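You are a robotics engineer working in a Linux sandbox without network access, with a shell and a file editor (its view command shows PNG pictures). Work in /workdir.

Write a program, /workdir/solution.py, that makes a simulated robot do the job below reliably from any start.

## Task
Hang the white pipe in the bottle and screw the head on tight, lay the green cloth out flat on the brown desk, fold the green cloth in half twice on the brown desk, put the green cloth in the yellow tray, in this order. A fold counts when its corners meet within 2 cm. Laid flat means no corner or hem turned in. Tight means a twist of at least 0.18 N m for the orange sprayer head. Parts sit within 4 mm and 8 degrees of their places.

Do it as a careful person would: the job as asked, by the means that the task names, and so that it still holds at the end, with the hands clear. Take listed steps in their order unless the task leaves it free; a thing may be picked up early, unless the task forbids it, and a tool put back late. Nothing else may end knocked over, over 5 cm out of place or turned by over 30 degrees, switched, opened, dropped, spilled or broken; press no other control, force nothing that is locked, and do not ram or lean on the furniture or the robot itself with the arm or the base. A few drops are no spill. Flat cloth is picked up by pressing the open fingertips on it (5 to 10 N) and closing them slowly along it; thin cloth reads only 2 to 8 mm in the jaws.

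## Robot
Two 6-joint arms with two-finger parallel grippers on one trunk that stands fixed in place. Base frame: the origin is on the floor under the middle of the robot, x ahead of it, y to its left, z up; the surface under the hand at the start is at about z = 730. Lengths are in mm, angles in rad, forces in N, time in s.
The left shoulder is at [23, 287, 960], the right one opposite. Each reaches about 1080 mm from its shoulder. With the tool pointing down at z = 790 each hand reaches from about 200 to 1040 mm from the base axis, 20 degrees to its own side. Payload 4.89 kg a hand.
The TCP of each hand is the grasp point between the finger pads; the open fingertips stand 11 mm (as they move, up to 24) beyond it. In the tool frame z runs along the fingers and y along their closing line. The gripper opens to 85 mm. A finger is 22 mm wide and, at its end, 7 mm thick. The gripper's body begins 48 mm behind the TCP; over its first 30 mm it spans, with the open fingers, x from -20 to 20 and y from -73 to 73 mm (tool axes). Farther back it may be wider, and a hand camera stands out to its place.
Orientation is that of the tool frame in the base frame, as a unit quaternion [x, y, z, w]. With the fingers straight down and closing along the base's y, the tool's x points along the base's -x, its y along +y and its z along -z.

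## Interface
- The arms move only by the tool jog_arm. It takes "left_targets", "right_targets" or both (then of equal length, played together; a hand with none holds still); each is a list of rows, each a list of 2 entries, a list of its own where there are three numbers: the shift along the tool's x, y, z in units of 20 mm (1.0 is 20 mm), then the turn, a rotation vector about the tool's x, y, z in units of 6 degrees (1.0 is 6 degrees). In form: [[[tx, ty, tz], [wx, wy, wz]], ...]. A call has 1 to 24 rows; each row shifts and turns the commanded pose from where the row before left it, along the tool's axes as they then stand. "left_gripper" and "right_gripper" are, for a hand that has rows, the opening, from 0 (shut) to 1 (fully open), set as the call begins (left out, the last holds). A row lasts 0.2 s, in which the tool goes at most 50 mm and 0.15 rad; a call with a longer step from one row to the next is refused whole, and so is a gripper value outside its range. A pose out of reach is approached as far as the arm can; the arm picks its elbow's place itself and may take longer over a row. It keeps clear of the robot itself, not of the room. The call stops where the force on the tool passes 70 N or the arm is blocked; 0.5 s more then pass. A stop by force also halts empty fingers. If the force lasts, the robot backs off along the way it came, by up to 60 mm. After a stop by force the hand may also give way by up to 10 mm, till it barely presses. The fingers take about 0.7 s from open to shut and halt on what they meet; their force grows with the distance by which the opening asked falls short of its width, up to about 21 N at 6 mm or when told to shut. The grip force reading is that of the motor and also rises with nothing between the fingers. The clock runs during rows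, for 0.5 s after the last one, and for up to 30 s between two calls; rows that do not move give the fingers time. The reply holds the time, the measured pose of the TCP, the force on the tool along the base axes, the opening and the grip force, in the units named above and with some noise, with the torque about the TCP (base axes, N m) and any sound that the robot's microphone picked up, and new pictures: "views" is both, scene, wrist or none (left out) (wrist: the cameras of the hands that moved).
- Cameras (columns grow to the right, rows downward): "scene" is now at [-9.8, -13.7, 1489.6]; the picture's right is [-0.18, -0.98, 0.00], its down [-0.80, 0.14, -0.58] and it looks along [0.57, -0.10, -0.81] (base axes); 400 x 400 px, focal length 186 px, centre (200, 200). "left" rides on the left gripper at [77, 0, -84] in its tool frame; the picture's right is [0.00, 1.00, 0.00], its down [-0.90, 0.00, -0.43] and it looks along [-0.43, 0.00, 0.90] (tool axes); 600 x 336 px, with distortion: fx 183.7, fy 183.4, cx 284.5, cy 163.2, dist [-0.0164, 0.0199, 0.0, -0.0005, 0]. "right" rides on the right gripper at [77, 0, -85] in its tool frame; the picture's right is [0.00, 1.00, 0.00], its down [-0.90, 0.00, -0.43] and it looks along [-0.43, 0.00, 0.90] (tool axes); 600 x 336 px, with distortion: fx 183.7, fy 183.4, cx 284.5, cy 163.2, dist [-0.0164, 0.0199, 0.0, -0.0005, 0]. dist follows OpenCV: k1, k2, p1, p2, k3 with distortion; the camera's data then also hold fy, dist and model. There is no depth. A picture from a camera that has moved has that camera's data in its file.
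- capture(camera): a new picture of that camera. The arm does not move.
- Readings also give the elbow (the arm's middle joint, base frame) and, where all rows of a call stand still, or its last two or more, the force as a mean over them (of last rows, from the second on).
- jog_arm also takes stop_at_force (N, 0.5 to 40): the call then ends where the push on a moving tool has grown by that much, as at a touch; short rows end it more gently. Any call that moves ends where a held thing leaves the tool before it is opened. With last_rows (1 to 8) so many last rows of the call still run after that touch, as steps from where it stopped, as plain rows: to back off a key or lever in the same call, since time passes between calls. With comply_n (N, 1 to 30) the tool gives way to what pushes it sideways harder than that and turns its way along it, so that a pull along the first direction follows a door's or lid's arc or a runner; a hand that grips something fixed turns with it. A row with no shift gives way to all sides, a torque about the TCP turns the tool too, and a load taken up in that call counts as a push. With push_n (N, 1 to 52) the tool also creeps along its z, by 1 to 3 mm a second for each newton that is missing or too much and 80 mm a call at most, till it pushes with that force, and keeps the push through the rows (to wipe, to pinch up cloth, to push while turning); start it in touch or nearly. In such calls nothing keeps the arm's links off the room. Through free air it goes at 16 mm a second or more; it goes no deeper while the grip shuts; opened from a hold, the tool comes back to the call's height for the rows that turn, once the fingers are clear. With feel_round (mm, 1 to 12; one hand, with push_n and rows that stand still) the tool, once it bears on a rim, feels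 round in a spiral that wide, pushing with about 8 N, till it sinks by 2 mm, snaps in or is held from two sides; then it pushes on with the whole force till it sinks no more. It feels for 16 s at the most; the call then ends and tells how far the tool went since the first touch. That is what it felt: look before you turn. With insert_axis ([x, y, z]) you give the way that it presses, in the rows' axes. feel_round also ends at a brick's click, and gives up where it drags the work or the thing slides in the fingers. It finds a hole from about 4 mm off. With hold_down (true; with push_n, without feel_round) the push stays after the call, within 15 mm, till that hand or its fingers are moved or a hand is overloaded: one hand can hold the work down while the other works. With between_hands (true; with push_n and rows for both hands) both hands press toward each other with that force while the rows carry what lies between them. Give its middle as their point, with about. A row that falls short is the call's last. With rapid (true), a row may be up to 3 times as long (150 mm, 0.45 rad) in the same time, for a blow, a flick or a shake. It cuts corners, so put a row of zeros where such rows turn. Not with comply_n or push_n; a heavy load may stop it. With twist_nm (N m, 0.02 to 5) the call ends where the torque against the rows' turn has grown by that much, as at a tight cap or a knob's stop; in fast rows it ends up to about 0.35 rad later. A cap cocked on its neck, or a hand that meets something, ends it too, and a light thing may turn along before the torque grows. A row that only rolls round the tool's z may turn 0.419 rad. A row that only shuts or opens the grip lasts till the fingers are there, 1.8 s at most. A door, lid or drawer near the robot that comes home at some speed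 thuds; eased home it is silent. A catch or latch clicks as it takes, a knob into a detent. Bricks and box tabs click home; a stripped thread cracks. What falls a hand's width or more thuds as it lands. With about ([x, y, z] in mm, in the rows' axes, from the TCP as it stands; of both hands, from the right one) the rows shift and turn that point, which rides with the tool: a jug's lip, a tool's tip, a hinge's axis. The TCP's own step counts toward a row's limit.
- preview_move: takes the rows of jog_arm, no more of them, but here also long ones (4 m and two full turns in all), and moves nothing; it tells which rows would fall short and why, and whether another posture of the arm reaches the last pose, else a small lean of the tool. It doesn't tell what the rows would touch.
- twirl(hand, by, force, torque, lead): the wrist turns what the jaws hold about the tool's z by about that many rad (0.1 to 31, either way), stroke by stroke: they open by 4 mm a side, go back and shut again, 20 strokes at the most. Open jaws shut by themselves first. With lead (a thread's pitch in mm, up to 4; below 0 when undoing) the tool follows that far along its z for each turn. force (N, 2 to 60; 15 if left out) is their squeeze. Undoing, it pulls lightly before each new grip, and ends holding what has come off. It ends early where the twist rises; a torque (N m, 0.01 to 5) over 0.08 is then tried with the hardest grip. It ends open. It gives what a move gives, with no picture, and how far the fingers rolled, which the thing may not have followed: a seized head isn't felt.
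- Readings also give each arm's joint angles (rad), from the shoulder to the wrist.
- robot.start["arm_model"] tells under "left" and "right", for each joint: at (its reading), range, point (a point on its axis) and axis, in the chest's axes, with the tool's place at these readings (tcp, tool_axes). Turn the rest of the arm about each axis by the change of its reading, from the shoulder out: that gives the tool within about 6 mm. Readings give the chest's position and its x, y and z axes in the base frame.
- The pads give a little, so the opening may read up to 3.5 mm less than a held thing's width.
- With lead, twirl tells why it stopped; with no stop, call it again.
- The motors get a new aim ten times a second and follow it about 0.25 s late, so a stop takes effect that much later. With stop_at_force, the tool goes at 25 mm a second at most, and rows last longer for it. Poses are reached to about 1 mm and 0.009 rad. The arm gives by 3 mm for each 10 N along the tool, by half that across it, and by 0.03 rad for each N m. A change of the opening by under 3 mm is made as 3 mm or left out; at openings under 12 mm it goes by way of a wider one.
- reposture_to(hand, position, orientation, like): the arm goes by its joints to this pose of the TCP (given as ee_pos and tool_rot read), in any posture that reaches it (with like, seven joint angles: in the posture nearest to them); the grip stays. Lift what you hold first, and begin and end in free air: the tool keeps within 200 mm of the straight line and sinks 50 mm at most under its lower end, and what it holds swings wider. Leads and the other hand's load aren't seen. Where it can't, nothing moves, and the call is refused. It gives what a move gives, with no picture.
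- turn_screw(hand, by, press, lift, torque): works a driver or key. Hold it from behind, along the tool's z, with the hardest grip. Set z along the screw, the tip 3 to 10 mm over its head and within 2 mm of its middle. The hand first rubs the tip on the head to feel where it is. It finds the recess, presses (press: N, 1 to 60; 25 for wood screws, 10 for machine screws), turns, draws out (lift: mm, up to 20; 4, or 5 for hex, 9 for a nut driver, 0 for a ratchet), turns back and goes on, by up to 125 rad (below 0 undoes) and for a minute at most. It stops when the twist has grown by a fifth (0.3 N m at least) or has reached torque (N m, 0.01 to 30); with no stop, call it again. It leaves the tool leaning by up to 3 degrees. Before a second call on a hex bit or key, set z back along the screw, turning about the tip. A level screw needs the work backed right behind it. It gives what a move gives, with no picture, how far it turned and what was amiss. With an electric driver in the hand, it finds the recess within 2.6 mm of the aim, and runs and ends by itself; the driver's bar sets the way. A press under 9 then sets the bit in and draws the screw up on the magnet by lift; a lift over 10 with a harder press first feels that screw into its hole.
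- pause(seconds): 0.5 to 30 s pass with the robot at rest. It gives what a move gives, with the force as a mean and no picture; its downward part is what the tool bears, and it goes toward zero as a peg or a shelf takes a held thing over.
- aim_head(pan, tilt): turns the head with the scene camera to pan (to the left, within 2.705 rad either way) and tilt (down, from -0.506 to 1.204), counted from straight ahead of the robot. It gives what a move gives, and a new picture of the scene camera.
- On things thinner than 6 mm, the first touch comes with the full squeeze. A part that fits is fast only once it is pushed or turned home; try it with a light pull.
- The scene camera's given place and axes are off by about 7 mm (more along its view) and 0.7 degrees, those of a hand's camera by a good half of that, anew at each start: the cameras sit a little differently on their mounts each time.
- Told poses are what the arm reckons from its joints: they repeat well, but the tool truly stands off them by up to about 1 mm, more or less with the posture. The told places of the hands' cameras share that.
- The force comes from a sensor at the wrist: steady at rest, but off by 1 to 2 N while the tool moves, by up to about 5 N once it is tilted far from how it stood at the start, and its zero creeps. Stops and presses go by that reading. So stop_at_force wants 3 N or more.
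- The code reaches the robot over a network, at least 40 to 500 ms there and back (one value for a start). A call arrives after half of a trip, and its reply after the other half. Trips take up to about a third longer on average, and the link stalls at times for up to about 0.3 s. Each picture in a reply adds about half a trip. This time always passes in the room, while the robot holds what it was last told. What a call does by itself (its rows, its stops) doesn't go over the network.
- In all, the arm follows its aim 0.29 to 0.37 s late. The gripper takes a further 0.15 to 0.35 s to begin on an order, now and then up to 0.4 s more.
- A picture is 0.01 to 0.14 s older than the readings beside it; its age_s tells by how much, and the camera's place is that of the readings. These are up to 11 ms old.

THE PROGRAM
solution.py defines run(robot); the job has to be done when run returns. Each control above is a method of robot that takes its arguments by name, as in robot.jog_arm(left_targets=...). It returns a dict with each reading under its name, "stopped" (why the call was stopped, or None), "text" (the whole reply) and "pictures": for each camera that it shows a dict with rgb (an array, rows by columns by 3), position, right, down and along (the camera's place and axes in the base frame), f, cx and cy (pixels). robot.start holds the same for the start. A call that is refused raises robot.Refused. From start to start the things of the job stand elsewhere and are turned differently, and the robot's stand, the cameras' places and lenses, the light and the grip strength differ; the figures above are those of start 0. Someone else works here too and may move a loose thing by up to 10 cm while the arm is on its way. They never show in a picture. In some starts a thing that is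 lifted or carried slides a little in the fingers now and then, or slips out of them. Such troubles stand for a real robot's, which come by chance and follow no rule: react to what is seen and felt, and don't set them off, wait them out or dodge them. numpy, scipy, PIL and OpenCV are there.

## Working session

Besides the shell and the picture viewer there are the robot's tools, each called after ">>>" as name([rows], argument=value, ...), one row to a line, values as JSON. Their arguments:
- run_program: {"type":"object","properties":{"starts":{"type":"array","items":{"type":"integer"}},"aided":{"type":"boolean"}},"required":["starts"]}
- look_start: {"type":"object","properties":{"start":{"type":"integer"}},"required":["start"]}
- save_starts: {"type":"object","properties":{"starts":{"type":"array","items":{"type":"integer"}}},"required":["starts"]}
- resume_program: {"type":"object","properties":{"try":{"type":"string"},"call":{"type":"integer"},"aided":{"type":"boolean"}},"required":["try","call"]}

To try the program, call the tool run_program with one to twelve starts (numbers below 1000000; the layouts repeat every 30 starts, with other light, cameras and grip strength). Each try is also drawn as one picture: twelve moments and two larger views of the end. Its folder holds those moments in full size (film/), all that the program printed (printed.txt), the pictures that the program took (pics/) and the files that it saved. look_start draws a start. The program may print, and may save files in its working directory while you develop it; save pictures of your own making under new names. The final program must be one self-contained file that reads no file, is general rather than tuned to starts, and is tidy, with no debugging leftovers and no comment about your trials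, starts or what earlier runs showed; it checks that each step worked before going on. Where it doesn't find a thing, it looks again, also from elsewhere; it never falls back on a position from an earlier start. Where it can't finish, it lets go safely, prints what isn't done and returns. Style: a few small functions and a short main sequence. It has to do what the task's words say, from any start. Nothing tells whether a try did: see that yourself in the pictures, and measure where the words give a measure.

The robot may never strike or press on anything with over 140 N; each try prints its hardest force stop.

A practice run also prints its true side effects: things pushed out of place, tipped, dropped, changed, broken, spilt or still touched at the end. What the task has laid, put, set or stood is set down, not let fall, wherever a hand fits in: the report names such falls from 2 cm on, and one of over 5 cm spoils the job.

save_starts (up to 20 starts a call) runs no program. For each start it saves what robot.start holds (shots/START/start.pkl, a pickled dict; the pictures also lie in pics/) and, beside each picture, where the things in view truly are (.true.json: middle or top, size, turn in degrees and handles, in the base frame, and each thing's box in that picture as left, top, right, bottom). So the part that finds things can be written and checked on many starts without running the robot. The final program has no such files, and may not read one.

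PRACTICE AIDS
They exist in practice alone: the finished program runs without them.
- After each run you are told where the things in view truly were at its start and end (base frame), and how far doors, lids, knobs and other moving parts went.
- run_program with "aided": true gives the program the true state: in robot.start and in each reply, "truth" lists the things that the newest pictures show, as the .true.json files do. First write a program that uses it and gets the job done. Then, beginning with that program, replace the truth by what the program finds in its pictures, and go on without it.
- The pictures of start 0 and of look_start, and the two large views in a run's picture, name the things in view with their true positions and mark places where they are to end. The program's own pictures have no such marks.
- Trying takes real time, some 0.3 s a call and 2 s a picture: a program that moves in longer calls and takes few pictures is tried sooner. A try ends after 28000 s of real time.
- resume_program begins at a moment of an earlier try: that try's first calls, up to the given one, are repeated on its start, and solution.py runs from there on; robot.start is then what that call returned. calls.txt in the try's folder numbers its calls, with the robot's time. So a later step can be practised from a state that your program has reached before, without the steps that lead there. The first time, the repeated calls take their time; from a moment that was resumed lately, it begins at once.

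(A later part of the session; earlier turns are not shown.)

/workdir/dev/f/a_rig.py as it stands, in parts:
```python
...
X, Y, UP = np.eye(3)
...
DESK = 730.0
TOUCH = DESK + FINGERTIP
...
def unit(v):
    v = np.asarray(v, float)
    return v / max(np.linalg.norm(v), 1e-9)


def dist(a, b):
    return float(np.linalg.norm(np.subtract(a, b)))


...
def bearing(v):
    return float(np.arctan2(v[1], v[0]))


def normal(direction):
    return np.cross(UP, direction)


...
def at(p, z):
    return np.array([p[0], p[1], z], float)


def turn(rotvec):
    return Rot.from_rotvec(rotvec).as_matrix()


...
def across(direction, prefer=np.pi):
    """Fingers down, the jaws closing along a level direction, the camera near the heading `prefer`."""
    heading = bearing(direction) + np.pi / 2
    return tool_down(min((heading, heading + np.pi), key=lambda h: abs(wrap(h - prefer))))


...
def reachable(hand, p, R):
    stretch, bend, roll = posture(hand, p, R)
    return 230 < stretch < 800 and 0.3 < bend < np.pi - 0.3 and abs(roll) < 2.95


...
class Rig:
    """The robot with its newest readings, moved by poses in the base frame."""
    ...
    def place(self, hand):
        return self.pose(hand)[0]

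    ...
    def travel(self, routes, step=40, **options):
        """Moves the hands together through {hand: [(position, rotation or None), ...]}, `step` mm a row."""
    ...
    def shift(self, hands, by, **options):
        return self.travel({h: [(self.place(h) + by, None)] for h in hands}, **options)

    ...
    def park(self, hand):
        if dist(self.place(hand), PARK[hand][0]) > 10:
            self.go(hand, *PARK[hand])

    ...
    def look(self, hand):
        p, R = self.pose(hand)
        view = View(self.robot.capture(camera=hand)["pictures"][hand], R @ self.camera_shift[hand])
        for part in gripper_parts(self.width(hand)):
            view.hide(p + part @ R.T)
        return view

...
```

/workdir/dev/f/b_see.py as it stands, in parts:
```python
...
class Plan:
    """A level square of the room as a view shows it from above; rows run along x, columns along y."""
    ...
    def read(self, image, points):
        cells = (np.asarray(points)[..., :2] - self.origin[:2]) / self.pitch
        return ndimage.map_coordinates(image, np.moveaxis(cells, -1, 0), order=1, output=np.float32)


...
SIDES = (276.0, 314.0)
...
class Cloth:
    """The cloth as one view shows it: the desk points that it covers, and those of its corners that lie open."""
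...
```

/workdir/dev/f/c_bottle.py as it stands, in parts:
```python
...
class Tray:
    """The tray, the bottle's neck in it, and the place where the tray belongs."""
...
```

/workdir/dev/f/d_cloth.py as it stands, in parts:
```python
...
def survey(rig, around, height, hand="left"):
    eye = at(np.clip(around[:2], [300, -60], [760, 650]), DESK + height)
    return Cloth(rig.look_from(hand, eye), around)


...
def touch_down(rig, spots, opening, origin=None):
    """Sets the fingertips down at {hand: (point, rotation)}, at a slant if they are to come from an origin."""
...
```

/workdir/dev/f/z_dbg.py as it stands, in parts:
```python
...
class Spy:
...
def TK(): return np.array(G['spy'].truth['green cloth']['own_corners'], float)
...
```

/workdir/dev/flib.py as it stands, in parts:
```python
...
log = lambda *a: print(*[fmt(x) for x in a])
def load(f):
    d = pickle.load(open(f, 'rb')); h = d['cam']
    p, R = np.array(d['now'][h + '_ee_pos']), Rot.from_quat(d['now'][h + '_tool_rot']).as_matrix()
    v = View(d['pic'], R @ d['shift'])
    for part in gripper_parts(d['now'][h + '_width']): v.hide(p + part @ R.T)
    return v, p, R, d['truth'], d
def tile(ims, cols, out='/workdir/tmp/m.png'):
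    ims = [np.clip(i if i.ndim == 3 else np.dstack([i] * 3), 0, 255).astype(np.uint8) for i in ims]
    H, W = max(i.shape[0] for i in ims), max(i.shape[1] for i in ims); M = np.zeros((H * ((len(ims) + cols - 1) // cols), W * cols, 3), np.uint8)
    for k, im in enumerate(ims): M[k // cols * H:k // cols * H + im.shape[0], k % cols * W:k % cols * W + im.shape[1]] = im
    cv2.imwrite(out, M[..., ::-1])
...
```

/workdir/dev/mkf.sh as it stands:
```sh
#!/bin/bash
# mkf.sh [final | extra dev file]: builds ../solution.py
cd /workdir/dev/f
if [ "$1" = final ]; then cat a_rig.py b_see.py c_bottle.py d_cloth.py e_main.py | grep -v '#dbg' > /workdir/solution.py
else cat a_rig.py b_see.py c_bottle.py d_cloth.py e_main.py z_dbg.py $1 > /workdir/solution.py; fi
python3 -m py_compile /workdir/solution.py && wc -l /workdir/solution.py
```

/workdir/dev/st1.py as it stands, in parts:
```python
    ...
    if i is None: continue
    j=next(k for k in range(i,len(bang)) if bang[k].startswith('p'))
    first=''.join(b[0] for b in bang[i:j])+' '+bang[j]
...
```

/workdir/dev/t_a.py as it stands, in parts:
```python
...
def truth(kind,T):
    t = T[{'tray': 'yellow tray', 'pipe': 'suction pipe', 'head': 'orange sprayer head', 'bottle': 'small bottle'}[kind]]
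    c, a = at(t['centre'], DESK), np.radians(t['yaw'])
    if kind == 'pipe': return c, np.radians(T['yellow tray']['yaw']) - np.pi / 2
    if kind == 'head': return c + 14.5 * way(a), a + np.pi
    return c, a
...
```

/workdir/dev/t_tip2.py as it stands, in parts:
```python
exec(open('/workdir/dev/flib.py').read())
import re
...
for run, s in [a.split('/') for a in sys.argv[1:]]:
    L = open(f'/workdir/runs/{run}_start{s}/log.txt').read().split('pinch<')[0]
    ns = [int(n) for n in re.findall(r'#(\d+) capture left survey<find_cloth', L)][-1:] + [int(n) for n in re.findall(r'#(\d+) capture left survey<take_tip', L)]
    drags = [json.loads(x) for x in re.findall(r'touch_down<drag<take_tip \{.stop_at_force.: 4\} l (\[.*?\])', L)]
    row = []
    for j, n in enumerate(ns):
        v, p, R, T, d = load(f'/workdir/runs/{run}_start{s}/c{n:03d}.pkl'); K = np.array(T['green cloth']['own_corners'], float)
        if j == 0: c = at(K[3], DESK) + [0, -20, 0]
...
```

```bash
cd /workdir/dev; sed -i "s/    j=next(k for k in range(i,len(bang)) if bang\[k\].startswith('p'))/    j=next((k for k in range(i,len(bang)) if bang[k].startswith('p')),None)\n    if j is None: continue/" st1.py; python3 st1.py 036 037 038 039 040 041 042 043 049 050 051 058
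```

```text
 0 037/0 chB[[| p 2.80 2.80 S0 big0 d413/413 z1,3,1,1  F1 [6, P None T None   z0 4,17,7,2
 0 038/0 cBB[[| p 2.80 2.80 S0 big0 d413/411 z1,5,3,1  F1 [7, P None T None   z0 4,17,7,2
 0 039/0 cBB[[| p 2.50 2.80 S0 big0 d410/410 z9,3,5,1  F1 [9, P None T None   z0 4,17,7,2
 0 040/0 chB[[|ee p 2.80 3.20 S0 big0 d410/412 z5,4,4,1  F1 [7, P 22 T 30   z0 4,17,7,2
 0 049/210 c p2.8     S2 big0 d405/409 z7,5,10,1  F1 7/12 P None T None   z0 4,17,7,2
 0 051/240 c p2.3     S2 big0 d408/413 z4,6,8,1  F1 10/15 P 15 T 13   z0 4,17,7,2
 1 037/1 chB[[| p 2.90 2.30 S0 big0 d408/409 z11,5,10,1  F1 [7, P None T None   z0 1,16,31,2
 1 038/1 cBB[[| p 2.30 2.90 S0 big0 d415/405 z1,16,1,1  F1 [7, P None T None   z0 1,16,31,2
 1 039/1 chB[[| p 2.30 2.90 S0 big0 d414/413 z1,2,1,1  F1 [5, P None T None   z0 1,16,31,2
 1 040/1 chB[[|ee p 2.30 2.30 S0 big0 d413/413 z5,3,7,1  F1 [7, P 18 T 94   z0 1,16,31,2
 1 051/241 c p2.2     S3 big0 d415/409 z1,10,1,1  F1 9/11 P 9 T 12   z0 1,16,31,2
 2 051/242 uc p2.3    S2 big0 d413/414 z1,4,1,1  F1 3/7 P 9 T 20   z0 2,28,1,8
 3 037/3 chB[[| p 2.30 2.30 S0 big0 d408/410 z1,5,1,1  F1 [3, P None T None   z0 1,11,3,1
 3 038/3 cthB[[| p 2.30 2.70 S0 big0 d412/405 z6,7,1,1  F1 [272, P None T None   z0 1,11,3,1
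 3 039/3 chB[[| p 2.70 2.30 S0 big0 d411/409 z1,8,1,1  F1 [5, P None T None   z0 1,11,3,1
 3 040/3 chB[[[|ee p 2.10 2.30 S0 big0 d414/412 z1,1,1,12  F1 [15, P 54 T None   z0 1,11,3,1
 3 049/213 c p2.9     S10 big0 d422/399 z4,14,1,9  F1 10/23 P None T None   z0 1,11,3,1
 3 051/243 c p2.4     S2 big0 d415/397 z10,12,1,1  F1 11/25 P 26 T 19   z0 1,11,3,1
 4 040/4 chtB[[[[[[[[[[|ee p 2.80 2.40 S0 big0 d419/387 z1,12,1,1  F1 [29, P 30 T None   z0 2,26,1,2
 4 051/244 c p2.4     S3 big0 d418/411 z1,4,1,3  F1 8/13 P 24 T 37   z0 2,26,1,2
 5 037/5 ctB[[[| p 2.40 2.40 S0 big0 d416/413 z1,1,1,9  F1 [4, P None T None   z0 5,9,57,1
 5 038/5 cthB[[| p 2.40 2.40 S0 big0 d407/410 z11,10,7,1  F1 [10, P None T None   z0 5,9,57,1
 5 039/5 chB[[| p 2.40 2.90 S0 big0 d408/409 z5,1,1,1  F1 [6, P None T None   z0 5,9,57,1
 5 040/5 chB[[|ee p 2.90 2.90 S0 big0 d409/414 z1,3,1,1  F1 [3, P 37 T None   z0 5,9,57,1
 5 049/215 c p2.4     S2 big0 d412/405 z2,9,1,1  F1 7/16 P None T None   z0 5,9,57,1
 5 051/245 c p2.3     S2 big0 d411/415 z1,2,6,1  F1 5/12 P 14 T 15   z0 5,9,57,1
 6 037/6 chB[[| p 2.90 2.90 S0 big0 d412/415 z1,2,9,1  F1 [4, P None T None   z0 1,15,1,1
 6 038/6 cBB[[| p 2.90 1.90 S0 big0 d414/415 z8,1,1,1  F1 [275, P None T None   z0 1,15,1,1
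 6 039/6 chB[[| p 2.90 2.40 S0 big0 d412/412 z1,7,6,1  F1 [5, P None T None   z0 1,15,1,1
 6 040/6 chB[[|ee p 2.90 2.90 S0 big0 d414/412 z1,1,7,1  F1 [3, P 17 T 22   z0 1,15,1,1
 6 049/216 c p2.5     S5 big0 d417/411 z8,10,1,10  F1 8/21 P None T None   z0 1,15,1,1
 6 058/246 c p2.3     S3 big0 d420/403 z1,4,1,13  F1 3/21 P 8 T 11   z0 1,15,1,1
 7 037/7 chB[[| p 2.90 3.20 S0 big0 d413/413 z1,2,8,1  F1 [4, P None T None   z0 1,9,36,2
 7 038/7 chB[[| p 2.90 2.90 S0 big0 d411/412 z1,2,10,1  F1 [4, P None T None   z0 1,9,36,2
 7 039/7 chB[[| p 3.20 2.50 S0 big0 d409/416 z11,2,8,1  F1 [10, P None T None   z0 1,9,36,2
 7 049/217 c p2.3     S2 big0 d413/413 z1,2,1,1  F1 4/12 P None T None   z0 1,9,36,2
 7 058/247 c p2.3     S2 big0 d411/414 z7,3,1,1  F1 8/8 P 7 T 9   z0 1,9,36,2
 8 037/8 chB[[| p 2.70 2.70 S0 big0 d408/416 z9,1,1,1  F1 [7, P None T None   z0 1,12,25,2
 8 038/8 chtB[[[| p 2.30 2.30 S0 big0 d409/413 z3,1,1,11  F1 [4, P None T None   z0 1,12,25,2
 8 039/8 chB[[| p 2.30 2.30 S0 big0 d412/413 z1,2,6,1  F1 [5, P None T None   z0 1,12,25,2
 8 040/8 chB[[|ee p 2.70 2.30 S0 big0 d410/416 z2,1,1,2  F1 [4, P 13 T 30   z0 1,12,25,2
 8 049/218 c p2.4     S2 big0 d412/412 z1,6,8,1  F1 5/11 P None T None   z0 1,12,25,2
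 8 058/248 c p2.7     S3 big0 d418/412 z2,8,5,1  F1 5/11 P 16 T 22   z0 1,12,25,2
 9 037/9 ctB[[| p 2.70 2.40 S0 big0 d413/416 z1,1,1,1  F1 [5, P None T None   z0 1,10,18,1
 9 038/9 cBhB[[| p 2.40 2.40 S0 big0 d411/414 z12,6,4,1  F1 [268, P None T None   z0 1,10,18,1
 9 039/9 cB[tB[[| p 2.70 3.30 S0 big0 d411/400 z1,13,1,10  F1 [5, P None T None   z0 1,10,18,1
 9 040/9 cthB[[|ee p 2.40 2.40 S0 big0 d412/415 z5,6,1,1  F1 [272, P 51 T None   z0 1,10,18,1
 9 049/219 c p2.4     S3 big0 d414/414 z11,1,4,1  F1 7/16 P None T None   z0 1,10,18,1
 9 058/249 c p2.8     S3 big0 d415/414 z1,9,1,1  F1 2/7 P 20 T 30   z0 1,10,18,1
10 049/220 c p1.6     S12 big1 d418/379 z1,1,5,1  F1 7/25 P None T None   z0 1,31,1,5
10 058/250 uu p4.3    S9 big2 d416/373 z1,21,2,1  F1 3/29 P 37 T 48   z0 1,31,1,5
11 037/11 chB[[| p 2.80 2.80 S0 big0 d410/412 z1,9,9,1  F1 [5, P None T None   z0 3,27,1,2
11 038/11 cBB[[| p 3.10 2.80 S0 big0 d416/402 z1,3,1,23  F1 [4, P None T None   z0 3,27,1,2
11 039/11 chB[[| p 6.30 6.30 S0 big0 d412/410 z2,8,1,2  F1 [273, P None T None   z0 3,27,1,2
11 040/11 cBB[[|ee p 2.40 2.40 S0 big0 d415/411 z1,9,8,1  F1 [7, P 23 T 24   z0 3,27,1,2
11 049/221 c p10.7    S2 big1 d415/398 z1,1,1,6  F1 6/15 P None T None   z0 3,27,1,2
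11 058/251 c p2.9     S3 big0 d418/413 z4,2,1,1  F1 5/6 P 10 T 10   z0 3,27,1,2
12 037/12 chB[[| p 2.40 2.90 S0 big0 d415/410 z1,2,1,8  F1 [5, P None T None   z0 1,12,6,6
12 038/12 chB[[| p 2.90 2.40 S0 big0 d412/412 z1,1,11,6  F1 [7, P None T None   z0 1,12,6,6
12 050/222 c p2.3     S2 big0 d412/405 z9,1,1,9  F1 11/13 P 11 T 14   z0 1,12,6,6
12 058/252 uu p3.6    S9 big1 d419/383 z5,3,6,14  F1 13/35 P 30 T 25   z0 1,12,6,6
13 050/223 c p2.5     S2 big0 d410/412 z1,10,5,1  F1 3/15 P 13 T 44   z0 1,28,1,2
13 058/253 c p2.4     S3 big0 d415/420 z1,3,1,1  F1 3/3 P 7 T 10   z0 1,28,1,2
14 040/14 chB[[[[|ee p 2.30 2.70 S0 big0 d417/415 z3,1,7,1  F1 [276, P 288 T None   z0 1,10,46,1
14 050/224 uu p3.2    S3 big0 d414/413 z6,5,1,1  F1 7/8 P 10 T 17   z0 1,10,46,1
14 058/254 uc p10.8   S3 big1 d420/394 z3,2,5,1  F1 5/23 P 23 T 21   z0 1,10,46,1
15 050/225 uu p3.2    S14 big0 d414/368 z4,12,1,10  F1 17/41 P 49 T None   z0 10,7,91,2
15 058/255 c p11.9    S4 big2 d417/413 z1,1,1,8  F1 3/12 P 9 T 8   z0 10,7,91,2
16 040/16 chB[[|ee p 2.20 2.20 S0 big0 d407/413 z9,1,1,1  F1 [8, P 19 T 48   z0 8,16,1,2
16 050/226 c p2.4     S2 big0 d409/413 z6,5,5,1  F1 7/13 P 17 T 22   z0 8,16,1,2
16 058/256 c p2.4     S2 big0 d412/418 z1,3,2,1  F1 4/12 P 10 T 5   z0 8,16,1,2
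17 050/227 c p2.3     S3 big0 d411/415 z14,3,1,1  F1 3/13 P 10 T 17   z0 5,21,37,2
17 058/257 c p2.7     S3 big0 d420/410 z8,12,3,1  F1 12/14 P 12 T 17   z0 5,21,37,2
18 050/228 uc p2.4    S7 big1 d418/396 z1,17,1,10  F1 8/20 P 11 T 31   z0 20,10,1,14
19 050/229 c p2.8     S3 big0 d414/413 z1,8,1,1  F1 5/12 P 11 T 33   z0 1,11,33,2
20 050/230 c p2.4     S2 big0 d411/414 z1,1,1,1  F1 2/4 P 10 T 159   z0 2,24,21,2
21 050/231 c p2.8     S3 big0 d416/417 z3,6,1,1  F1 7/8 P 10 T 21   z0 1,17,20,2
22 050/232 c p2.4     S2 big0 d415/414 z1,2,1,1  F1 4/8 P None T None   z0 1,15,41,1
23 050/233 c p2.4     S2 big0 d415/413 z2,2,1,1  F1 4/6 P 8 T 29   z0 1,8,46,1
24 051/234 c p2.5     S3 big0 d411/403 z1,16,1,1  F1 6/9 P 9 T 31   z0 21,15,1,2
25 051/235 c p2.3     S2 big0 d408/415 z5,3,11,1  F1 8/13 P 17 T 23   z0 1,9,38,2
26 051/236 c p3.1     S5 big0 d412/411 z1,12,1,1  F1 4/9 P 18 T 19   z0 1,16,21,2
27 051/237 c p2.4     S2 big0 d412/414 z1,3,5,1  F1 3/13 P 16 T 20   z0 5,17,14,2
28 051/238 uc p9.5    S3 big1 d420/411 z5,1,1,7  F1 6/14 P 18 T 21   z0 5,9,71,10
29 051/239 c p2.4     S3 big0 d412/413 z1,2,4,1  F1 3/13 P 8 T 21   z0 1,13,3,2
```

```bash
cd /workdir/dev; cat > t_init.py <<'E'
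exec(open('/workdir/dev/flib.py').read())
import re
ims = []
for run, s in [a.split('/') for a in sys.argv[1:]]:
    L = open(f'/workdir/runs/{run}_start{s}/log.txt').read().split('pinch<')[0]
    n = [int(n) for n in re.findall(r'#(\d+) capture left survey<find_cloth', L)][-1]
    drags = [json.loads(x) for x in re.findall(r'touch_down<drag<take_tip \{.stop_at_force.: 4\} l (\[.*?\])', L)]
    v, p, R, T, d = load(f'/workdir/runs/{run}_start{s}/c{n:03d}.pkl'); K = np.array(T['green cloth']['own_corners'], float)
    c = Cloth(v, K.mean(0)).middle; S = 1.25
    P = Plan(v, c, 135, DESK + 2, 1 / S); im = P.rgb[::-1, ::-1]; im = np.ascontiguousarray(np.clip(im * 125 / np.median(im), 0, 255).astype(np.uint8))
    px = lambda q: (int(S * (135 - (q[1] - c[1]))), int(S * (135 - (q[0] - c[0]))))
    for i, k in enumerate(K): cv2.circle(im, px(k), 2, (255, 0, 0), -1); cv2.putText(im, '%d z%d' % (i, k[2] - DESK), px(k), 0, .35, (255, 255, 0))
    cv2.circle(im, px(drags[0]), 8, (0, 0, 255), 1); cv2.circle(im, px(v.eye), 4, (255, 0, 255), 1)
    cv2.putText(im, '%s L%d t%d' % (s, int(s) % 30, T['green cloth']['top_z'] - DESK), (2, 12), 0, .45, (255, 255, 255)); ims.append(im)
tile(ims, 4)
E
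python3 t_init.py 049/220 058/250 058/252 050/222 058/254 050/224 050/225 058/255 050/228 051/238 049/221 051/242
```

```text
(no output)
```

View /workdir/tmp/m.png

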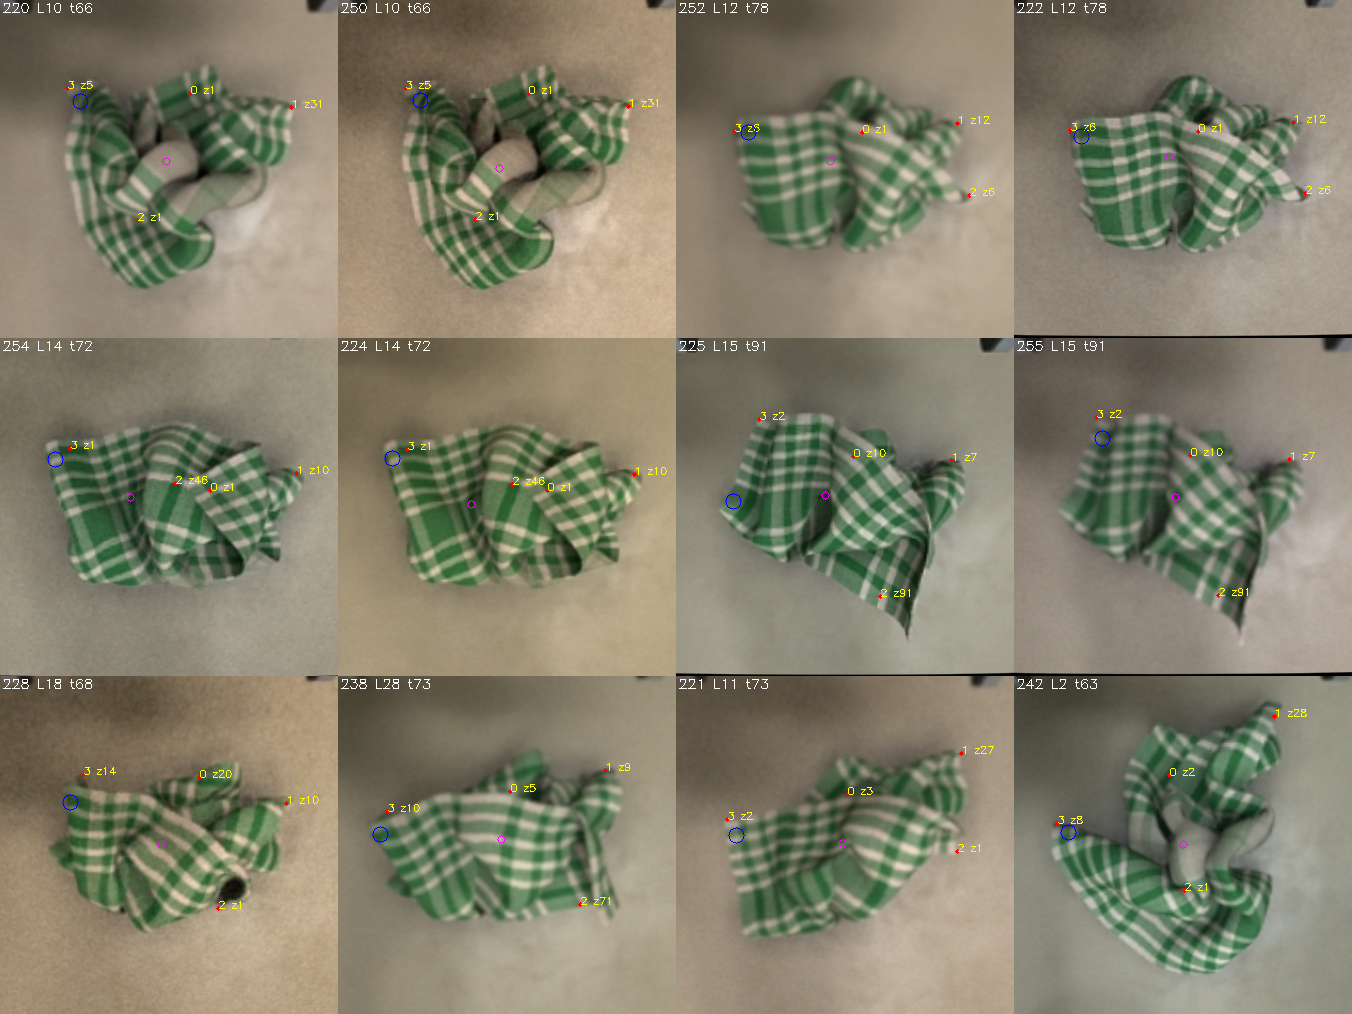

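```bash
cd /workdir/dev; grep -l brush /workdir/runs/*/log.txt | tr '\n' ' '; grep -l "def brush" -r /workdir/dev /workdir/runs --include=*.py | head; ls /workdir/runs/058_start252 | head -8; cat mkres.py; cat f/x_res.py
```

```text
/workdir/runs/049_start210/log.txt /workdir/runs/049_start213/log.txt /workdir/runs/049_start215/log.txt /workdir/runs/049_start216/log.txt /workdir/runs/049_start217/log.txt /workdir/runs/049_start218/log.txt /workdir/runs/049_start219/log.txt /workdir/runs/049_start220/log.txt /workdir/runs/049_start221/log.txt c004.pkl
c007.pkl
c018.pkl
c021.pkl
c024.pkl
c027.pkl
c030.pkl
c033.pkl
#!/usr/bin/env python3
"""mkres.py run: table of resume moments (before the K clamp) -> f/x_res.py"""
exec(open('/workdir/dev/flib.py').read())
import re
T = []
for r in sorted(glob.glob('/workdir/runs/%s_start*' % sys.argv[1])):
    L = open(r + '/log.txt').read().split('\n')
    k = next((i for i, l in enumerate(L) if 'capture left survey<put_in_tray' in l), None)
    if k is None: continue
    n = int(L[k].split()[0][1:]); d = pickle.load(open(r + '/c%03d.pkl' % n, 'rb')); sh = {}; truth = {}
    for f in sorted(glob.glob(r + '/c*.pkl')):
        if int(f[-7:-4]) <= n: e = pickle.load(open(f, 'rb')); sh[e['cam']] = e['shift'].tolist(); truth.update(e['truth'])
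    T.append(dict(start=r[-3:], call=n - 1, p=d['now']['left_ee_pos'], shift=sh, tray=truth['yellow tray']['centre'], yaw=truth['yellow tray']['yaw'], neck=truth['small bottle']['centre'], edge=truth['brown desk']['top'][1] + 600))
    print(r[14:], n - 1, [l for l in open(r + '/calls.txt') if re.match(r'\s*%d\b' % (n - 1), l)][:1])
open('/workdir/dev/f/x_res.py', 'w').write('TABLE = %r\n' % T + '''
def run(robot):
    robot = Spy(robot); rig = Rig.__new__(Rig); rig.robot, rig.now = robot, robot.start; robot.rig = rig
    S = min(TABLE, key=lambda s: dist(s['p'], rig.place('left')))
    rig.camera_shift = {h: np.array(v) for h, v in S['shift'].items()}
    tray = Tray.__new__(Tray); tray.rig, tray.place, tray.heading, tray.neck = rig, at(S['tray'], DESK), np.radians(S['yaw']), at(S['neck'], DESK); tray.home = tray.place
    log('! | from', S['start'])
    try: stage(rig, tray, S['edge'])
    except Trouble as t: log('! TROUBLE', t)
    print(' '.join(l[2:].strip() for l in open('log.txt') if l.startswith('!')))
def stage(rig, tray, edge):
    cloth = Cloth(rig.look('left'), at(rig.place('left'), DESK))
    carry(rig, *corners_over_edge(rig, cloth, way(1.05), edge), tray, edge)
''')
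TABLE = [{'start': '234', 'call': 270, 'p': [511.4, 552.8, 862.1], 'shift': {'right': [-5.359999999999999, 0.58, 1.8519999999999999], 'left': [1.1400000000000001, 5.12, -9.152]}, 'tray': [498.0, -23.0, 756.0], 'yaw': 165.0, 'neck': [405.0, -53.0, 809.0], 'edge': 555.0}, {'start': '235', 'call': 287, 'p': [526.8, 503.8, 863.1], 'shift': {'right': [-2.048, -2.136, 5.3768], 'left': [5.296, 2.564, -5.6456]}, 'tray': [497.0, -27.0, 756.0], 'yaw': 67.0, 'neck': [478.0, 68.0, 809.0], 'edge': 505.0}, {'start': '236', 'call': 325, 'p': [533.4, 550.1, 862.0], 'shift': {'right': [-5.232, -1.8, 3.8744], 'left': [-1.628, 1.42, -0.8687999999999997]}, 'tray': [501.0, -27.0, 756.0], 'yaw': 73.0, 'neck': [471.0, 65.0, 809.0], 'edge': 555.0}, {'start': '237', 'call': 261, 'p': [524.5, 453.1, 862.3], 'shift': {'right': [1.0279999999999998, -1.796, -1.1055999999999997], 'left': [-1.76, -1.58, -2.58]}, 'tray': [496.0, -21.0, 756.0], 'yaw': -55.0, 'neck': [588.0, -57.0, 809.0], 'edge': 455.0}, {'start': '238', 'call': 276, 'p': [527.6, 501.6, 862.6], 'shift': {'right': [2.7359999999999998, -2.42, -8.6824], 'left': [3.268, 0.0, -4.88]}, 'tray': [497.0, -27.0, 756.0], 'yaw': 97.0, 'neck': [434.0, 47.0, 809.0], 'edge': 505.0}, {'start': '239', 'call': 293, 'p': [481.2, 601.0, 862.5], 'shift': {'right': [1.964, -1.3800000000000001, -10.297600000000001], 'left': [-0.948, -0.848, 7.002400000000001]}, 'tray': [497.0, -25.0, 756.0], 'yaw': -169.0, 'neck': [430.0, -97.0, 809.0], 'edge': 605.0}, {'start': '240', 'call': 258, 'p': [529.7, 498.5, 861.5], 'shift': {'right': [-0.764, 3.968, -5.5032], 'left': [0.564, 0.92, -3.8496]}, 'tray': [498.0, -25.0, 756.0], 'yaw': 89.0, 'neck': [444.0, 54.0, 809.0], 'edge': 505.0}, {'start': '241', 'call': 294, 'p': [521.7, 453.1, 862.5], 'shift': {'right': [1.252, 1.548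, -2.3], 'left': [1.236, 0.048, -2.8568000000000002]}, 'tray': [498.0, -28.0, 756.0], 'yaw': 62.0, 'neck': [486.0, 68.0, 809.0], 'edge': 455.0}, {'start': '242', 'call': 271, 'p': [515.6, 553.5, 862.0], 'shift': {'right': [2.364, 1.0, -5.42], 'left': [-1.964, -2.168, 5.4024]}, 'tray': [498.0, -23.0, 756.0], 'yaw': 162.0, 'neck': [404.0, -51.0, 809.0], 'edge': 555.0}, {'start': '243', 'call': 253, 'p': [520.0, 503.5, 863.1], 'shift': {'right': [1.732, 2.436, -7.6432], 'left': [0.828, 0.612, -9.104800000000001]}, 'tray': [496.0, -24.0, 756.0], 'yaw': 138.0, 'neck': [401.0, -10.0, 809.0], 'edge': 505.0}, {'start': '244', 'call': 275, 'p': [478.2, 597.9, 861.5], 'shift': {'right': [-2.668, -1.268, 1.5488000000000002], 'left': [-0.6679999999999999, 4.168, -4.4256]}, 'tray': [495.0, -23.0, 756.0], 'yaw': 143.0, 'neck': [398.0, -20.0, 809.0], 'edge': 605.0}, {'start': '245', 'call': 280, 'p': [537.8, 451.7, 862.1], 'shift': {'right': [-0.5479999999999999, -0.62, -5.2512], 'left': [0.41200000000000003, -6.5, -8.228]}, 'tray': [496.0, -21.0, 756.0], 'yaw': -154.0, 'neck': [450.0, -108.0, 809.0], 'edge': 455.0}]

def run(robot):
    robot = Spy(robot); rig = Rig.__new__(Rig); rig.robot, rig.now = robot, robot.start; robot.rig = rig
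    S = min(TABLE, key=lambda s: dist(s['p'], rig.place('left')))
    rig.camera_shift = {h: np.array(v) for h, v in S['shift'].items()}
    tray = Tray.__new__(Tray); tray.rig, tray.place, tray.heading, tray.neck = rig, at(S['tray'], DESK), np.radians(S['yaw']), at(S['neck'], DESK); tray.home = tray.place
    log('! | from', S['start'])
    try: stage(rig, tray, S['edge'])
    except Trouble as t: log('! TROUBLE', t)
    print(' '.join(l[2:].strip() for l in open('log.txt') if l.startswith('!')))
def stage(rig, tray, edge):
    cloth = Cloth(rig.look('left'), at(rig.place('left'), DESK))
    carry(rig, *corners_over_edge(rig, cloth, way(1.05), edge), tray, edge)
```

```bash
cd /workdir/dev; for s in 252 250 254; do grep -n "inspect_corners\|^! |\|^! fits" /workdir/runs/058_start$s/log.txt | cut -c1-150 | awk '/! \|/{print; exit} {print}' | tail -9; done; grep -c . /workdir/runs/058_start252/calls.txt; sed -n 1,3p /workdir/runs/058_start252/calls.txt
```

```text
646:#378 t949 inspect_corners<smooth_corners<lay_flat {'left_gripper': 1.0, 'right_gripper': 1.0} l [513.3, 337.2, 879.1] F[1, 0, 1] Tz0.02 w85.3 g0 r
647:#379 capture left inspect_corners<smooth_corners<lay_flat
648:#380 capture right inspect_corners<smooth_corners<lay_flat
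649:! fits 47 84 54 84 sides 264 279 309 309 true 249 268 287 310 373 415 z 11 6 16 3
666:#391 t978 inspect_corners<smooth_corners<lay_flat {'left_gripper': 1.0, 'right_gripper': 1.0} l [513.4, 338.0, 879.9] F[0, 0, 0] Tz0.02 w85.3 g0 r
667:#392 capture left inspect_corners<smooth_corners<lay_flat
668:#393 capture right inspect_corners<smooth_corners<lay_flat
669:! fits 51 84 71 85 sides 262 280 311 312 true 253 273 294 314 384 419 z 14 6 5 3
670:! |
626:#356 t797 inspect_corners<smooth_corners<lay_flat {'left_gripper': 1.0, 'right_gripper': 1.0} l [607.4, 325.4, 879.3] F[-1, 0, 1] Tz0.01 w84.8 g0 
627:#357 capture left inspect_corners<smooth_corners<lay_flat
628:#358 capture right inspect_corners<smooth_corners<lay_flat
629:! fits 57 58 85 57 sides 265 280 290 296 true 256 264 286 287 359 413 z 1 6 1 24
648:#369 t823 inspect_corners<smooth_corners<lay_flat {'left_gripper': 1.0, 'right_gripper': 1.0} l [607.4, 325.6, 880.1] F[0, 0, 1] Tz0.00 w85.2 g0 r
650:#370 capture left inspect_corners<smooth_corners<lay_flat
651:#371 capture right inspect_corners<smooth_corners<lay_flat
652:! fits 69 71 84 73 sides 280 281 294 297 true 258 269 288 300 373 416 z 1 2 1 21
653:! |
354:#220 t450 inspect_corners<smooth_corners<lay_flat {'left_gripper': 1.0, 'right_gripper': 1.0} l [582.5, 323.7, 880.3] F[0, 0, 0] Tz0.03 w85.0 g0 r
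355:#221 capture left inspect_corners<smooth_corners<lay_flat
356:#222 capture right inspect_corners<smooth_corners<lay_flat
357:! fits 74 74 88 78 sides 282 281 314 312 true 258 272 299 314 392 418 z 1 6 3 5
376:#233 t475 inspect_corners<smooth_corners<lay_flat {'left_gripper': 1.0, 'right_gripper': 1.0} l [581.9, 323.5, 880.1] F[1, -1, 0] Tz-0.01 w85.0 g0
377:#234 capture left inspect_corners<smooth_corners<lay_flat
378:#235 capture right inspect_corners<smooth_corners<lay_flat
379:! fits 77 82 88 81 sides 283 281 316 314 true 260 274 300 316 394 420 z 1 5 3 2
380:! |
485
1 3.3 s jog_arm
2 5.2 s jog_arm
3 6.4 s jog_arm
```

```bash
cd /workdir/dev; for s in 213 216 220 221; do grep "^!" /workdir/runs/049_start$s/log.txt | grep -B1 -A1 brush | cut -c1-150 | head -12; echo; done; grep -A9 "! brush" /workdir/runs/049_start220/log.txt | cut -c1-220 | head -30; sed -n '391,394p' /workdir/runs/058_start252/calls.txt
```

```text
! fits 58 82 85 86 in 14 10 -10 -14 sides 261 278 313 316 true 268 270 314 312 412 413 z 1 1 5 1
! brush 0
! fits 0 0 0 0 in 0 0 0 0 sides 276 276 314 314 true 266 270 313 310 409 412 z 1 1 6 1
! brush 0
! fits 0 0 0 0 in 0 0 0 0 sides 276 276 314 314 true 269 269 314 310 412 411 z 1 1 6 1
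--
! fits 81 82 64 76 in 7 0 0 -7 sides 277 282 311 316 true 270 271 307 308 399 420 z 9 1 6 15
! brush 2
! fits 81 86 67 77 in 5 0 0 -5 sides 280 283 311 315 true 270 271 308 308 399 421 z 9 1 5 15
--
! fits 47 81 73 75 in 16 8 -8 -16 sides 266 283 305 311 true 259 269 308 306 394 416 z 1 1 10 14
! brush 0

! fits 86 85 70 67 in -6 6 -6 6 sides 281 281 315 307 true 276 270 311 305 413 410 z 8 11 11 3
! brush 3
! fits 85 86 74 76 in 6 -8 8 -6 sides 281 280 300 309 true 276 271 311 309 416 410 z 8 11 11 1
--
! fits 64 84 74 84 in 4 -1 1 -4 sides 280 281 304 308 true 268 272 306 309 415 404 z 7 7 18 1
! brush 0
! fits 71 84 74 83 in 2 -1 1 -2 sides 280 281 306 308 true 270 272 308 309 418 404 z 6 7 18 1
--
! fits 67 85 65 83 in 18 -19 19 -18 sides 283 283 287 313 true 272 270 303 314 417 403 z 6 6 23 1
! brush 2
! fits 0 0 0 0 in 0 0 0 0 sides 276 276 314 314 true 270 276 311 315 418 412 z 7 6 7 1
! brush 0

! fits 84 86 80 60 in -6 8 -8 6 sides 279 280 310 300 true 267 262 306 307 389 419 z 13 2 9 21
! brush 3
! fits 0 0 0 0 in 0 0 0 0 sides 276 276 314 314 true 267 265 304 309 393 418 z 13 2 9 20
! brush 0
! fits 0 0 0 0 in 0 0 0 0 sides 276 276 314 314 true 267 265 304 309 393 418 z 13 2 9 20
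--
! fits 79 62 87 69 in -10 13 -13 10 sides 281 284 312 296 true 262 270 309 301 392 416 z 15 6 6 20
! brush 1
! fits 78 69 86 52 in -11 -8 8 11 sides 281 268 311 309 true 263 270 309 303 392 418 z 15 5 6 20
! brush 3
! fits 78 70 86 70 in -9 13 -13 9 sides 280 283 312 296 true 263 272 309 305 395 418 z 15 5 6 19
--

! fits 83 77 75 77 in -11 8 -8 11 sides 280 278 310 297 true 263 268 313 295 414 393 z 1 1 14 1
! brush 3
! fits 84 77 75 78 in -10 8 -8 10 sides 280 278 310 298 true 263 268 313 295 414 393 z 1 1 14 1
--
! fits 83 56 87 82 in 8 11 -11 -8 sides 264 277 316 314 true 262 273 310 307 407 409 z 11 16 4 7
! brush 1
! fits 79 75 86 83 in -5 2 -2 5 sides 279 277 317 312 true 268 273 310 309 407 414 z 11 12 4 7
--
! fits 78 81 62 82 in 1 -1 1 -1 sides 281 281 312 313 true 273 271 308 308 418 405 z 3 1 1 1
! brush 2
! fits 0 0 0 0 in 0 0 0 0 sides 276 276 314 313 true 273 271 311 308 417 407 z 3 1 1 1
! brush 0

! brush 3
#350 t868 park<smooth_corners<lay_flat  l [429.5, 481.0, 1097.8] F[0, 0, 0] Tz-0.02 w85.2 g0
#351 t871 smooth_corners<lay_flat<put_away_cloth {'right_gripper': 0.0} r [459.3, 68.0, 758.4] F[0, 0, 2] Tz0.02 w0.0 g23
#352 t874 smooth_corners<lay_flat<put_away_cloth  r [380.5, 6.0, 758.4] F[1, 0, 0] Tz0.01 w0.0 g23
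      = cloth [[660, -34, 732], [669, 232, 743], [366, 262, 739], [354, -3, 751]] 0.99 top 751
#353 t876 smooth_corners<lay_flat<put_away_cloth  r [380.3, 6.1, 848.4] F[0, 0, 0] Tz0.01 w0.0 g22
      = cloth [[660, -35, 732], [668, 232, 743], [365, 262, 739], [353, -3, 750]] 0.99 top 750
#354 t880 inspect_corners<smooth_corners<lay_flat {'left_gripper': 1.0, 'right_gripper': 1.0} l [720.6, 137.6, 878.7] F[0, 0, 0] Tz0.00 w85.2 g0 r [409.3, 165.8, 879.7] F[0, 0, 1] Tz0.02 w84.8 g0
#355 capture left inspect_corners<smooth_corners<lay_flat
#356 capture right inspect_corners<smooth_corners<lay_flat
--
! brush 0
#357 t885 park<smooth_corners<lay_flat  r [401.3, -140.1, 1099.0] F[0, 0, 1] Tz0.02 w84.8 g0
#358 t888 smooth_corners<lay_flat<put_away_cloth {'left_gripper': 0.0} l [674.8, 230.7, 759.1] F[0, 0, 0] Tz0.02 w0.0 g25
      = cloth [[660, -35, 732], [668, 232, 735], [365, 262, 739], [353, -3, 750]] 0.99 top 750
#359 t891 smooth_corners<lay_flat<put_away_cloth  l [756.0, 289.6, 758.8] F[0, 0, 0] Tz-0.01 w0.0 g25
      = cloth [[660, -35, 732], [668, 232, 743], [365, 262, 739], [353, -3, 750]] 0.99 top 750
#360 t893 smooth_corners<lay_flat<put_away_cloth  l [755.7, 289.3, 848.6] F[0, 0, 0] Tz-0.02 w0.0 g25
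#361 t896 inspect_corners<smooth_corners<lay_flat {'left_gripper': 1.0, 'right_gripper': 1.0} l [720.3, 136.7, 879.9] F[0, 0, 0] Tz0.00 w85.2 g0 r [408.8, 165.6, 879.8] F[0, 0, 1] Tz0.03 w84.8 g0
#362 capture left inspect_corners<smooth_corners<lay_flat
#363 capture right inspect_corners<smooth_corners<lay_flat
--
! brush 1
#395 t984 park<smooth_corners<lay_flat  r [399.0, -139.6, 1100.4] F[0, 0, 1] Tz0.02 w85.2 g0
#396 t987 smooth_corners<lay_flat<put_away_cloth {'left_gripper': 0.0} l [665.7, 72.9, 759.6] F[1, 0, 0] Tz0.01 w0.0 g23
#397 t990 smooth_corners<lay_flat<put_away_cloth  l [743.1, 10.7, 759.6] F[0, 0, 0] Tz-0.02 w0.0 g23
      = cloth [[725, 29, 735], [708, 292, 745], [399, 292, 736], [422, 23, 750]] 1.00 top 750
#398 t992 smooth_corners<lay_flat<put_away_cloth  l [743.2, 10.7, 849.4] F[0, 0, 0] Tz-0.02 w0.0 g24
#399 t995 inspect_corners<smooth_corners<lay_flat {'left_gripper': 1.0, 'right_gripper': 1.0} l [716.8, 163.7, 880.4] F[1, 0, 0] Tz-0.01 w85.2 g0 r [404.6, 152.6, 880.0] F[1, 0, 1] Tz0.03 w85.2 g0
#400 capture left inspect_corners<smooth_corners<lay_flat
391 978.2 s jog_arm
392 978.5 s capture
393 979.9 s capture
394 983.4 s jog_arm
```

```bash
cd /workdir/dev; cat > mkres2.py <<'E'
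#!/usr/bin/env python3
"""mkres2.py RUN/START/CALL ...: table of resume moments -> f/x_tab.py"""
exec(open('/workdir/dev/flib.py').read())
T = []
for a in sys.argv[1:]:
    run, s, n = a.split('/'); n = int(n); r = f'/workdir/runs/{run}_start{s}'; sh = {}; truth = {}; d = None
    for f in sorted(glob.glob(r + '/c*.pkl')):
        if int(f[-7:-4]) <= n + 1: d = pickle.load(open(f, 'rb')); sh[d['cam']] = d['shift'].tolist(); truth.update(d['truth'])
    T.append(dict(start=s, call=n, p=d['now']['left_ee_pos'], shift=sh, tray=truth['yellow tray']['centre'], yaw=truth['yellow tray']['yaw'], neck=truth['small bottle']['centre'], edge=truth['brown desk']['top'][1] + 600))
open('/workdir/dev/f/x_tab.py', 'w').write('TABLE = %r\n' % T + '''
def run(robot):
    robot = Spy(robot); rig = Rig.__new__(Rig); rig.robot, rig.now = robot, robot.start; robot.rig = rig
    S = min(TABLE, key=lambda s: dist(s['p'], rig.place('left')))
    rig.camera_shift = {h: np.array(v) for h, v in S['shift'].items()}
    tray = Tray.__new__(Tray); tray.rig, tray.place, tray.heading, tray.neck = rig, at(S['tray'], DESK), np.radians(S['yaw']), at(S['neck'], DESK); tray.home = tray.place
    log('! | from', S['start'])
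    try: stage(rig, tray, S['edge'], S['start'])
    except Trouble as t: log('! TROUBLE', t)
    print('\\n'.join(l[2:].strip() for l in open('log.txt') if l.startswith('!')))
''')
E
python3 mkres2.py 058/252/391 058/250/369 058/254/233
cat > f/x_iron.py <<'E'

def ideal(i):
    K = TK(); m = at((K[0] + K[2]) / 2, DESK); d = unit(at(K[0] - K[2], 0)); a = 2 * np.arctan(276 / 314); half = np.hypot(*SIDES) / 2
    cands = [m + s * half * turn(UP * t) @ d for s in (1, -1) for t in (a, -a)]
    if i in (0, 2): p = at(K[i], DESK)
    else:
        short = {1: 0, 3: 2}[i] if dist(K[0], K[1]) < dist(K[1], K[2]) else {1: 2, 3: 0}[i]
        p = min((c for c in cands if abs(dist(c, at(K[short], DESK)) - 276) < 15), key=lambda c: dist(c, K[i]))
    return p, unit(m - p)
def state(tag, i):
    p, e = ideal(i); K = TK(); log('!', tag, 'in%d side%d z%d' % ((K[i] - p) @ e, (K[i] - p) @ normal(e), K[i][2] - DESK), 'd%d' % dist(K[1][:2], K[3][:2]))
def dab(rig, hand, i, start, stops, depth, hold, lift=3.5):
    p, e = ideal(i); R = across(e, bearing(-e) + 0.1)
    R = across(normal(e), bearing(-e))
    if not reachable(hand, at(p, TOUCH), R): R = across(normal(e), bearing(e))
    touch_down(rig, {hand: (p + start * e, R)}, 0)
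    z = rig.place(hand)[2]; log('! touched', z - TOUCH, rig.now[hand + '_ft_force'][2]); state(' down', i)
    z += rig.now[hand + '_ft_force'][2] * 0.3
    last = start
    for s in stops:
        rig.travel({hand: [(at(p + last * e, z + lift), R), (at(p + s * e, z + lift), R)]}, step=6); state(' brushed to %d' % s, i)
        rig.travel({hand: [(at(p + s * e, z - depth), R)] * (1 + hold)}); state(' pressed F%d' % rig.now[hand + '_ft_force'][2], i)
        last = s
    rig.shift([hand], 60 * UP); state('lifted', i)
def stage(rig, tray, edge, start):
    rig.look('left')
    for i in (1, 3): state('start', i)
    i = {'252': 3, '250': 1, '254': 3}[start]
    hand = 'left' if ideal(i)[0][1] > TK()[:, 1].mean() else 'right'
    rig.park('right' if hand == 'left' else 'left')
    dab(rig, hand, i, 60, [16], 4, 1)
    dab(rig, hand, i, 60, [24, 12], 4, 1)
    dab(rig, hand, i, 60, [16], 4, 12)
    dab(rig, hand, i, 60, [16], 9, 1)
    dab(rig, hand, i, 60, [30, 20, 10], 9, 3)
    p, e = ideal(i); survey(rig, p + 30 * e, 200, hand)
E
cat f/x_tab.py f/x_iron.py > f/x_tmp.py; ./mkf.sh x_tmp.py
```

```text
1498 /workdir/solution.py
```

>>> resume_program(try="058_start252", call=391, aided=true)

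```text
start 252: the program ran to its end; ended at 1000 s after 8 calls; force stops 1, the hardest at 70 N; side effects: round cloth is still touched; picture: runs/059_start252/film.png
truly, at the start (base frame, mm): small bottle middle [555.0, -285.0, 809.0], turned 81.0 degrees; suction pipe middle [586.0, -434.0, 741.0], turned 81.0 degrees; orange sprayer head middle [651.0, -317.0, 764.0], turned 81.0 degrees; green cloth middle [639.0, 293.0, 754.0], its own corners [[671.0, 287.0, 731.0], [678.0, 211.0, 742.0], [621.0, 201.0, 736.0], [672.0, 389.0, 736.0]], 20% lying open; brown desk top [713.0, -45.0, 730.0], turned -90.0 degrees; round tray top [597.0, -373.0, 734.0], turned 81.0 degrees; yellow tray middle [597.0, -373.0, 756.0], turned 81.0 degrees
truly, at the end (base frame, mm): small bottle middle [510.0, -186.0, 809.0], turned 79.0 degrees; orange sprayer head middle [525.0, -191.0, 902.0], turned 162.0 degrees; green cloth middle [510.0, 186.0, 732.0], its own corners [[375.0, 24.0, 735.0], [648.0, 34.0, 733.0], [644.0, 346.0, 736.0], [377.0, 333.0, 741.0]], 100% lying open; brown desk top [713.0, -45.0, 730.0], turned -90.0 degrees; round tray top [552.0, -275.0, 734.0], turned 81.0 degrees; yellow tray middle [552.0, -275.0, 756.0], turned 81.0 degrees
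| from 252
start in2 side2 z3 d383
start in31 side4 z14 d383
touched 0.00 2.60
down in32 side4 z13 d382
brushed to 16 in9 side2 z16 d404
pressed F2 in10 side3 z12 d403
TROUBLE an arm ran into something
```

```bash
cd /workdir/dev; cut -c1-330 /workdir/runs/059_start252/log.txt
```

```text
! | from 252
#1 capture left stage
      = bottle [510, -186, 809] y79 t0 pipe [509, -187, 823] y-67 t0 head [525, -191, 902] y162 t0 tray [552, -275, 756] y81 t0 cloth [[379, 20, 735], [652, 27, 733], [649, 341, 736], [397, 314, 744]] 1.00 top 744
! start in2 side2 z3 d383
! start in31 side4 z14 d383
#2 t982 park<stage  r [400.6, -138.9, 1101.6] F[0, 0, 0] Tz-0.04 w85.3 g0
#3 t989 touch_down<dab<stage {'left_gripper': 0.0} l [431.0, 298.8, 864.2] F[1, 0, 1] Tz0.02 w0.0 g24
#4 t992 touch_down<dab<stage {'left_gripper': 0.0} l [413.5, 290.9, 777.7] F[0, 0, 1] Tz0.02 w0.0 g24
#5 t994 touch_down<dab<stage {'stop_at_force': 4} l [413.6, 290.6, 755.0] F[0, -1, 3] Tz0.02 w0.0 g25 stopped in row 8 (left hand): the force on the tool changed by as much as was asked; the commanded pose now lies on the row's line, as far along as the tool got
      = cloth [[379, 20, 735], [652, 27, 733], [649, 341, 736], [398, 313, 743]] 1.00 top 743
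! touched 0.00 2.60
!  down in32 side4 z13 d382
#6 t997 dab<stage  l [383.0, 322.2, 759.5] F[0, -1, 1] Tz0.01 w0.0 g25
      = cloth [[376, 23, 735], [648, 33, 733], [644, 346, 736], [376, 332, 746]] 0.99 top 746
!  brushed to 16 in9 side2 z16 d404
#7 t999 dab<stage  l [384.2, 322.6, 755.8] F[3, 0, 3] Tz0.03 w0.0 g24
      = cloth [[375, 24, 735], [648, 34, 733], [644, 346, 736], [377, 333, 742]] 1.00 top 742
!  pressed F2 in10 side3 z12 d403
#8 t1000 dab<stage  l [384.3, 322.6, 755.4] F[0, 0, 4] Tz0.01 w0.0 g24 stopped in row 1 (left hand): the force on the tool passed its limit at 70 N (the readings are from after the stop); the commanded pose is now the measured one
      = cloth [[375, 24, 735], [648, 34, 733], [644, 346, 736], [377, 333, 741]] 1.00 top 741
! TROUBLE an arm ran into something
```

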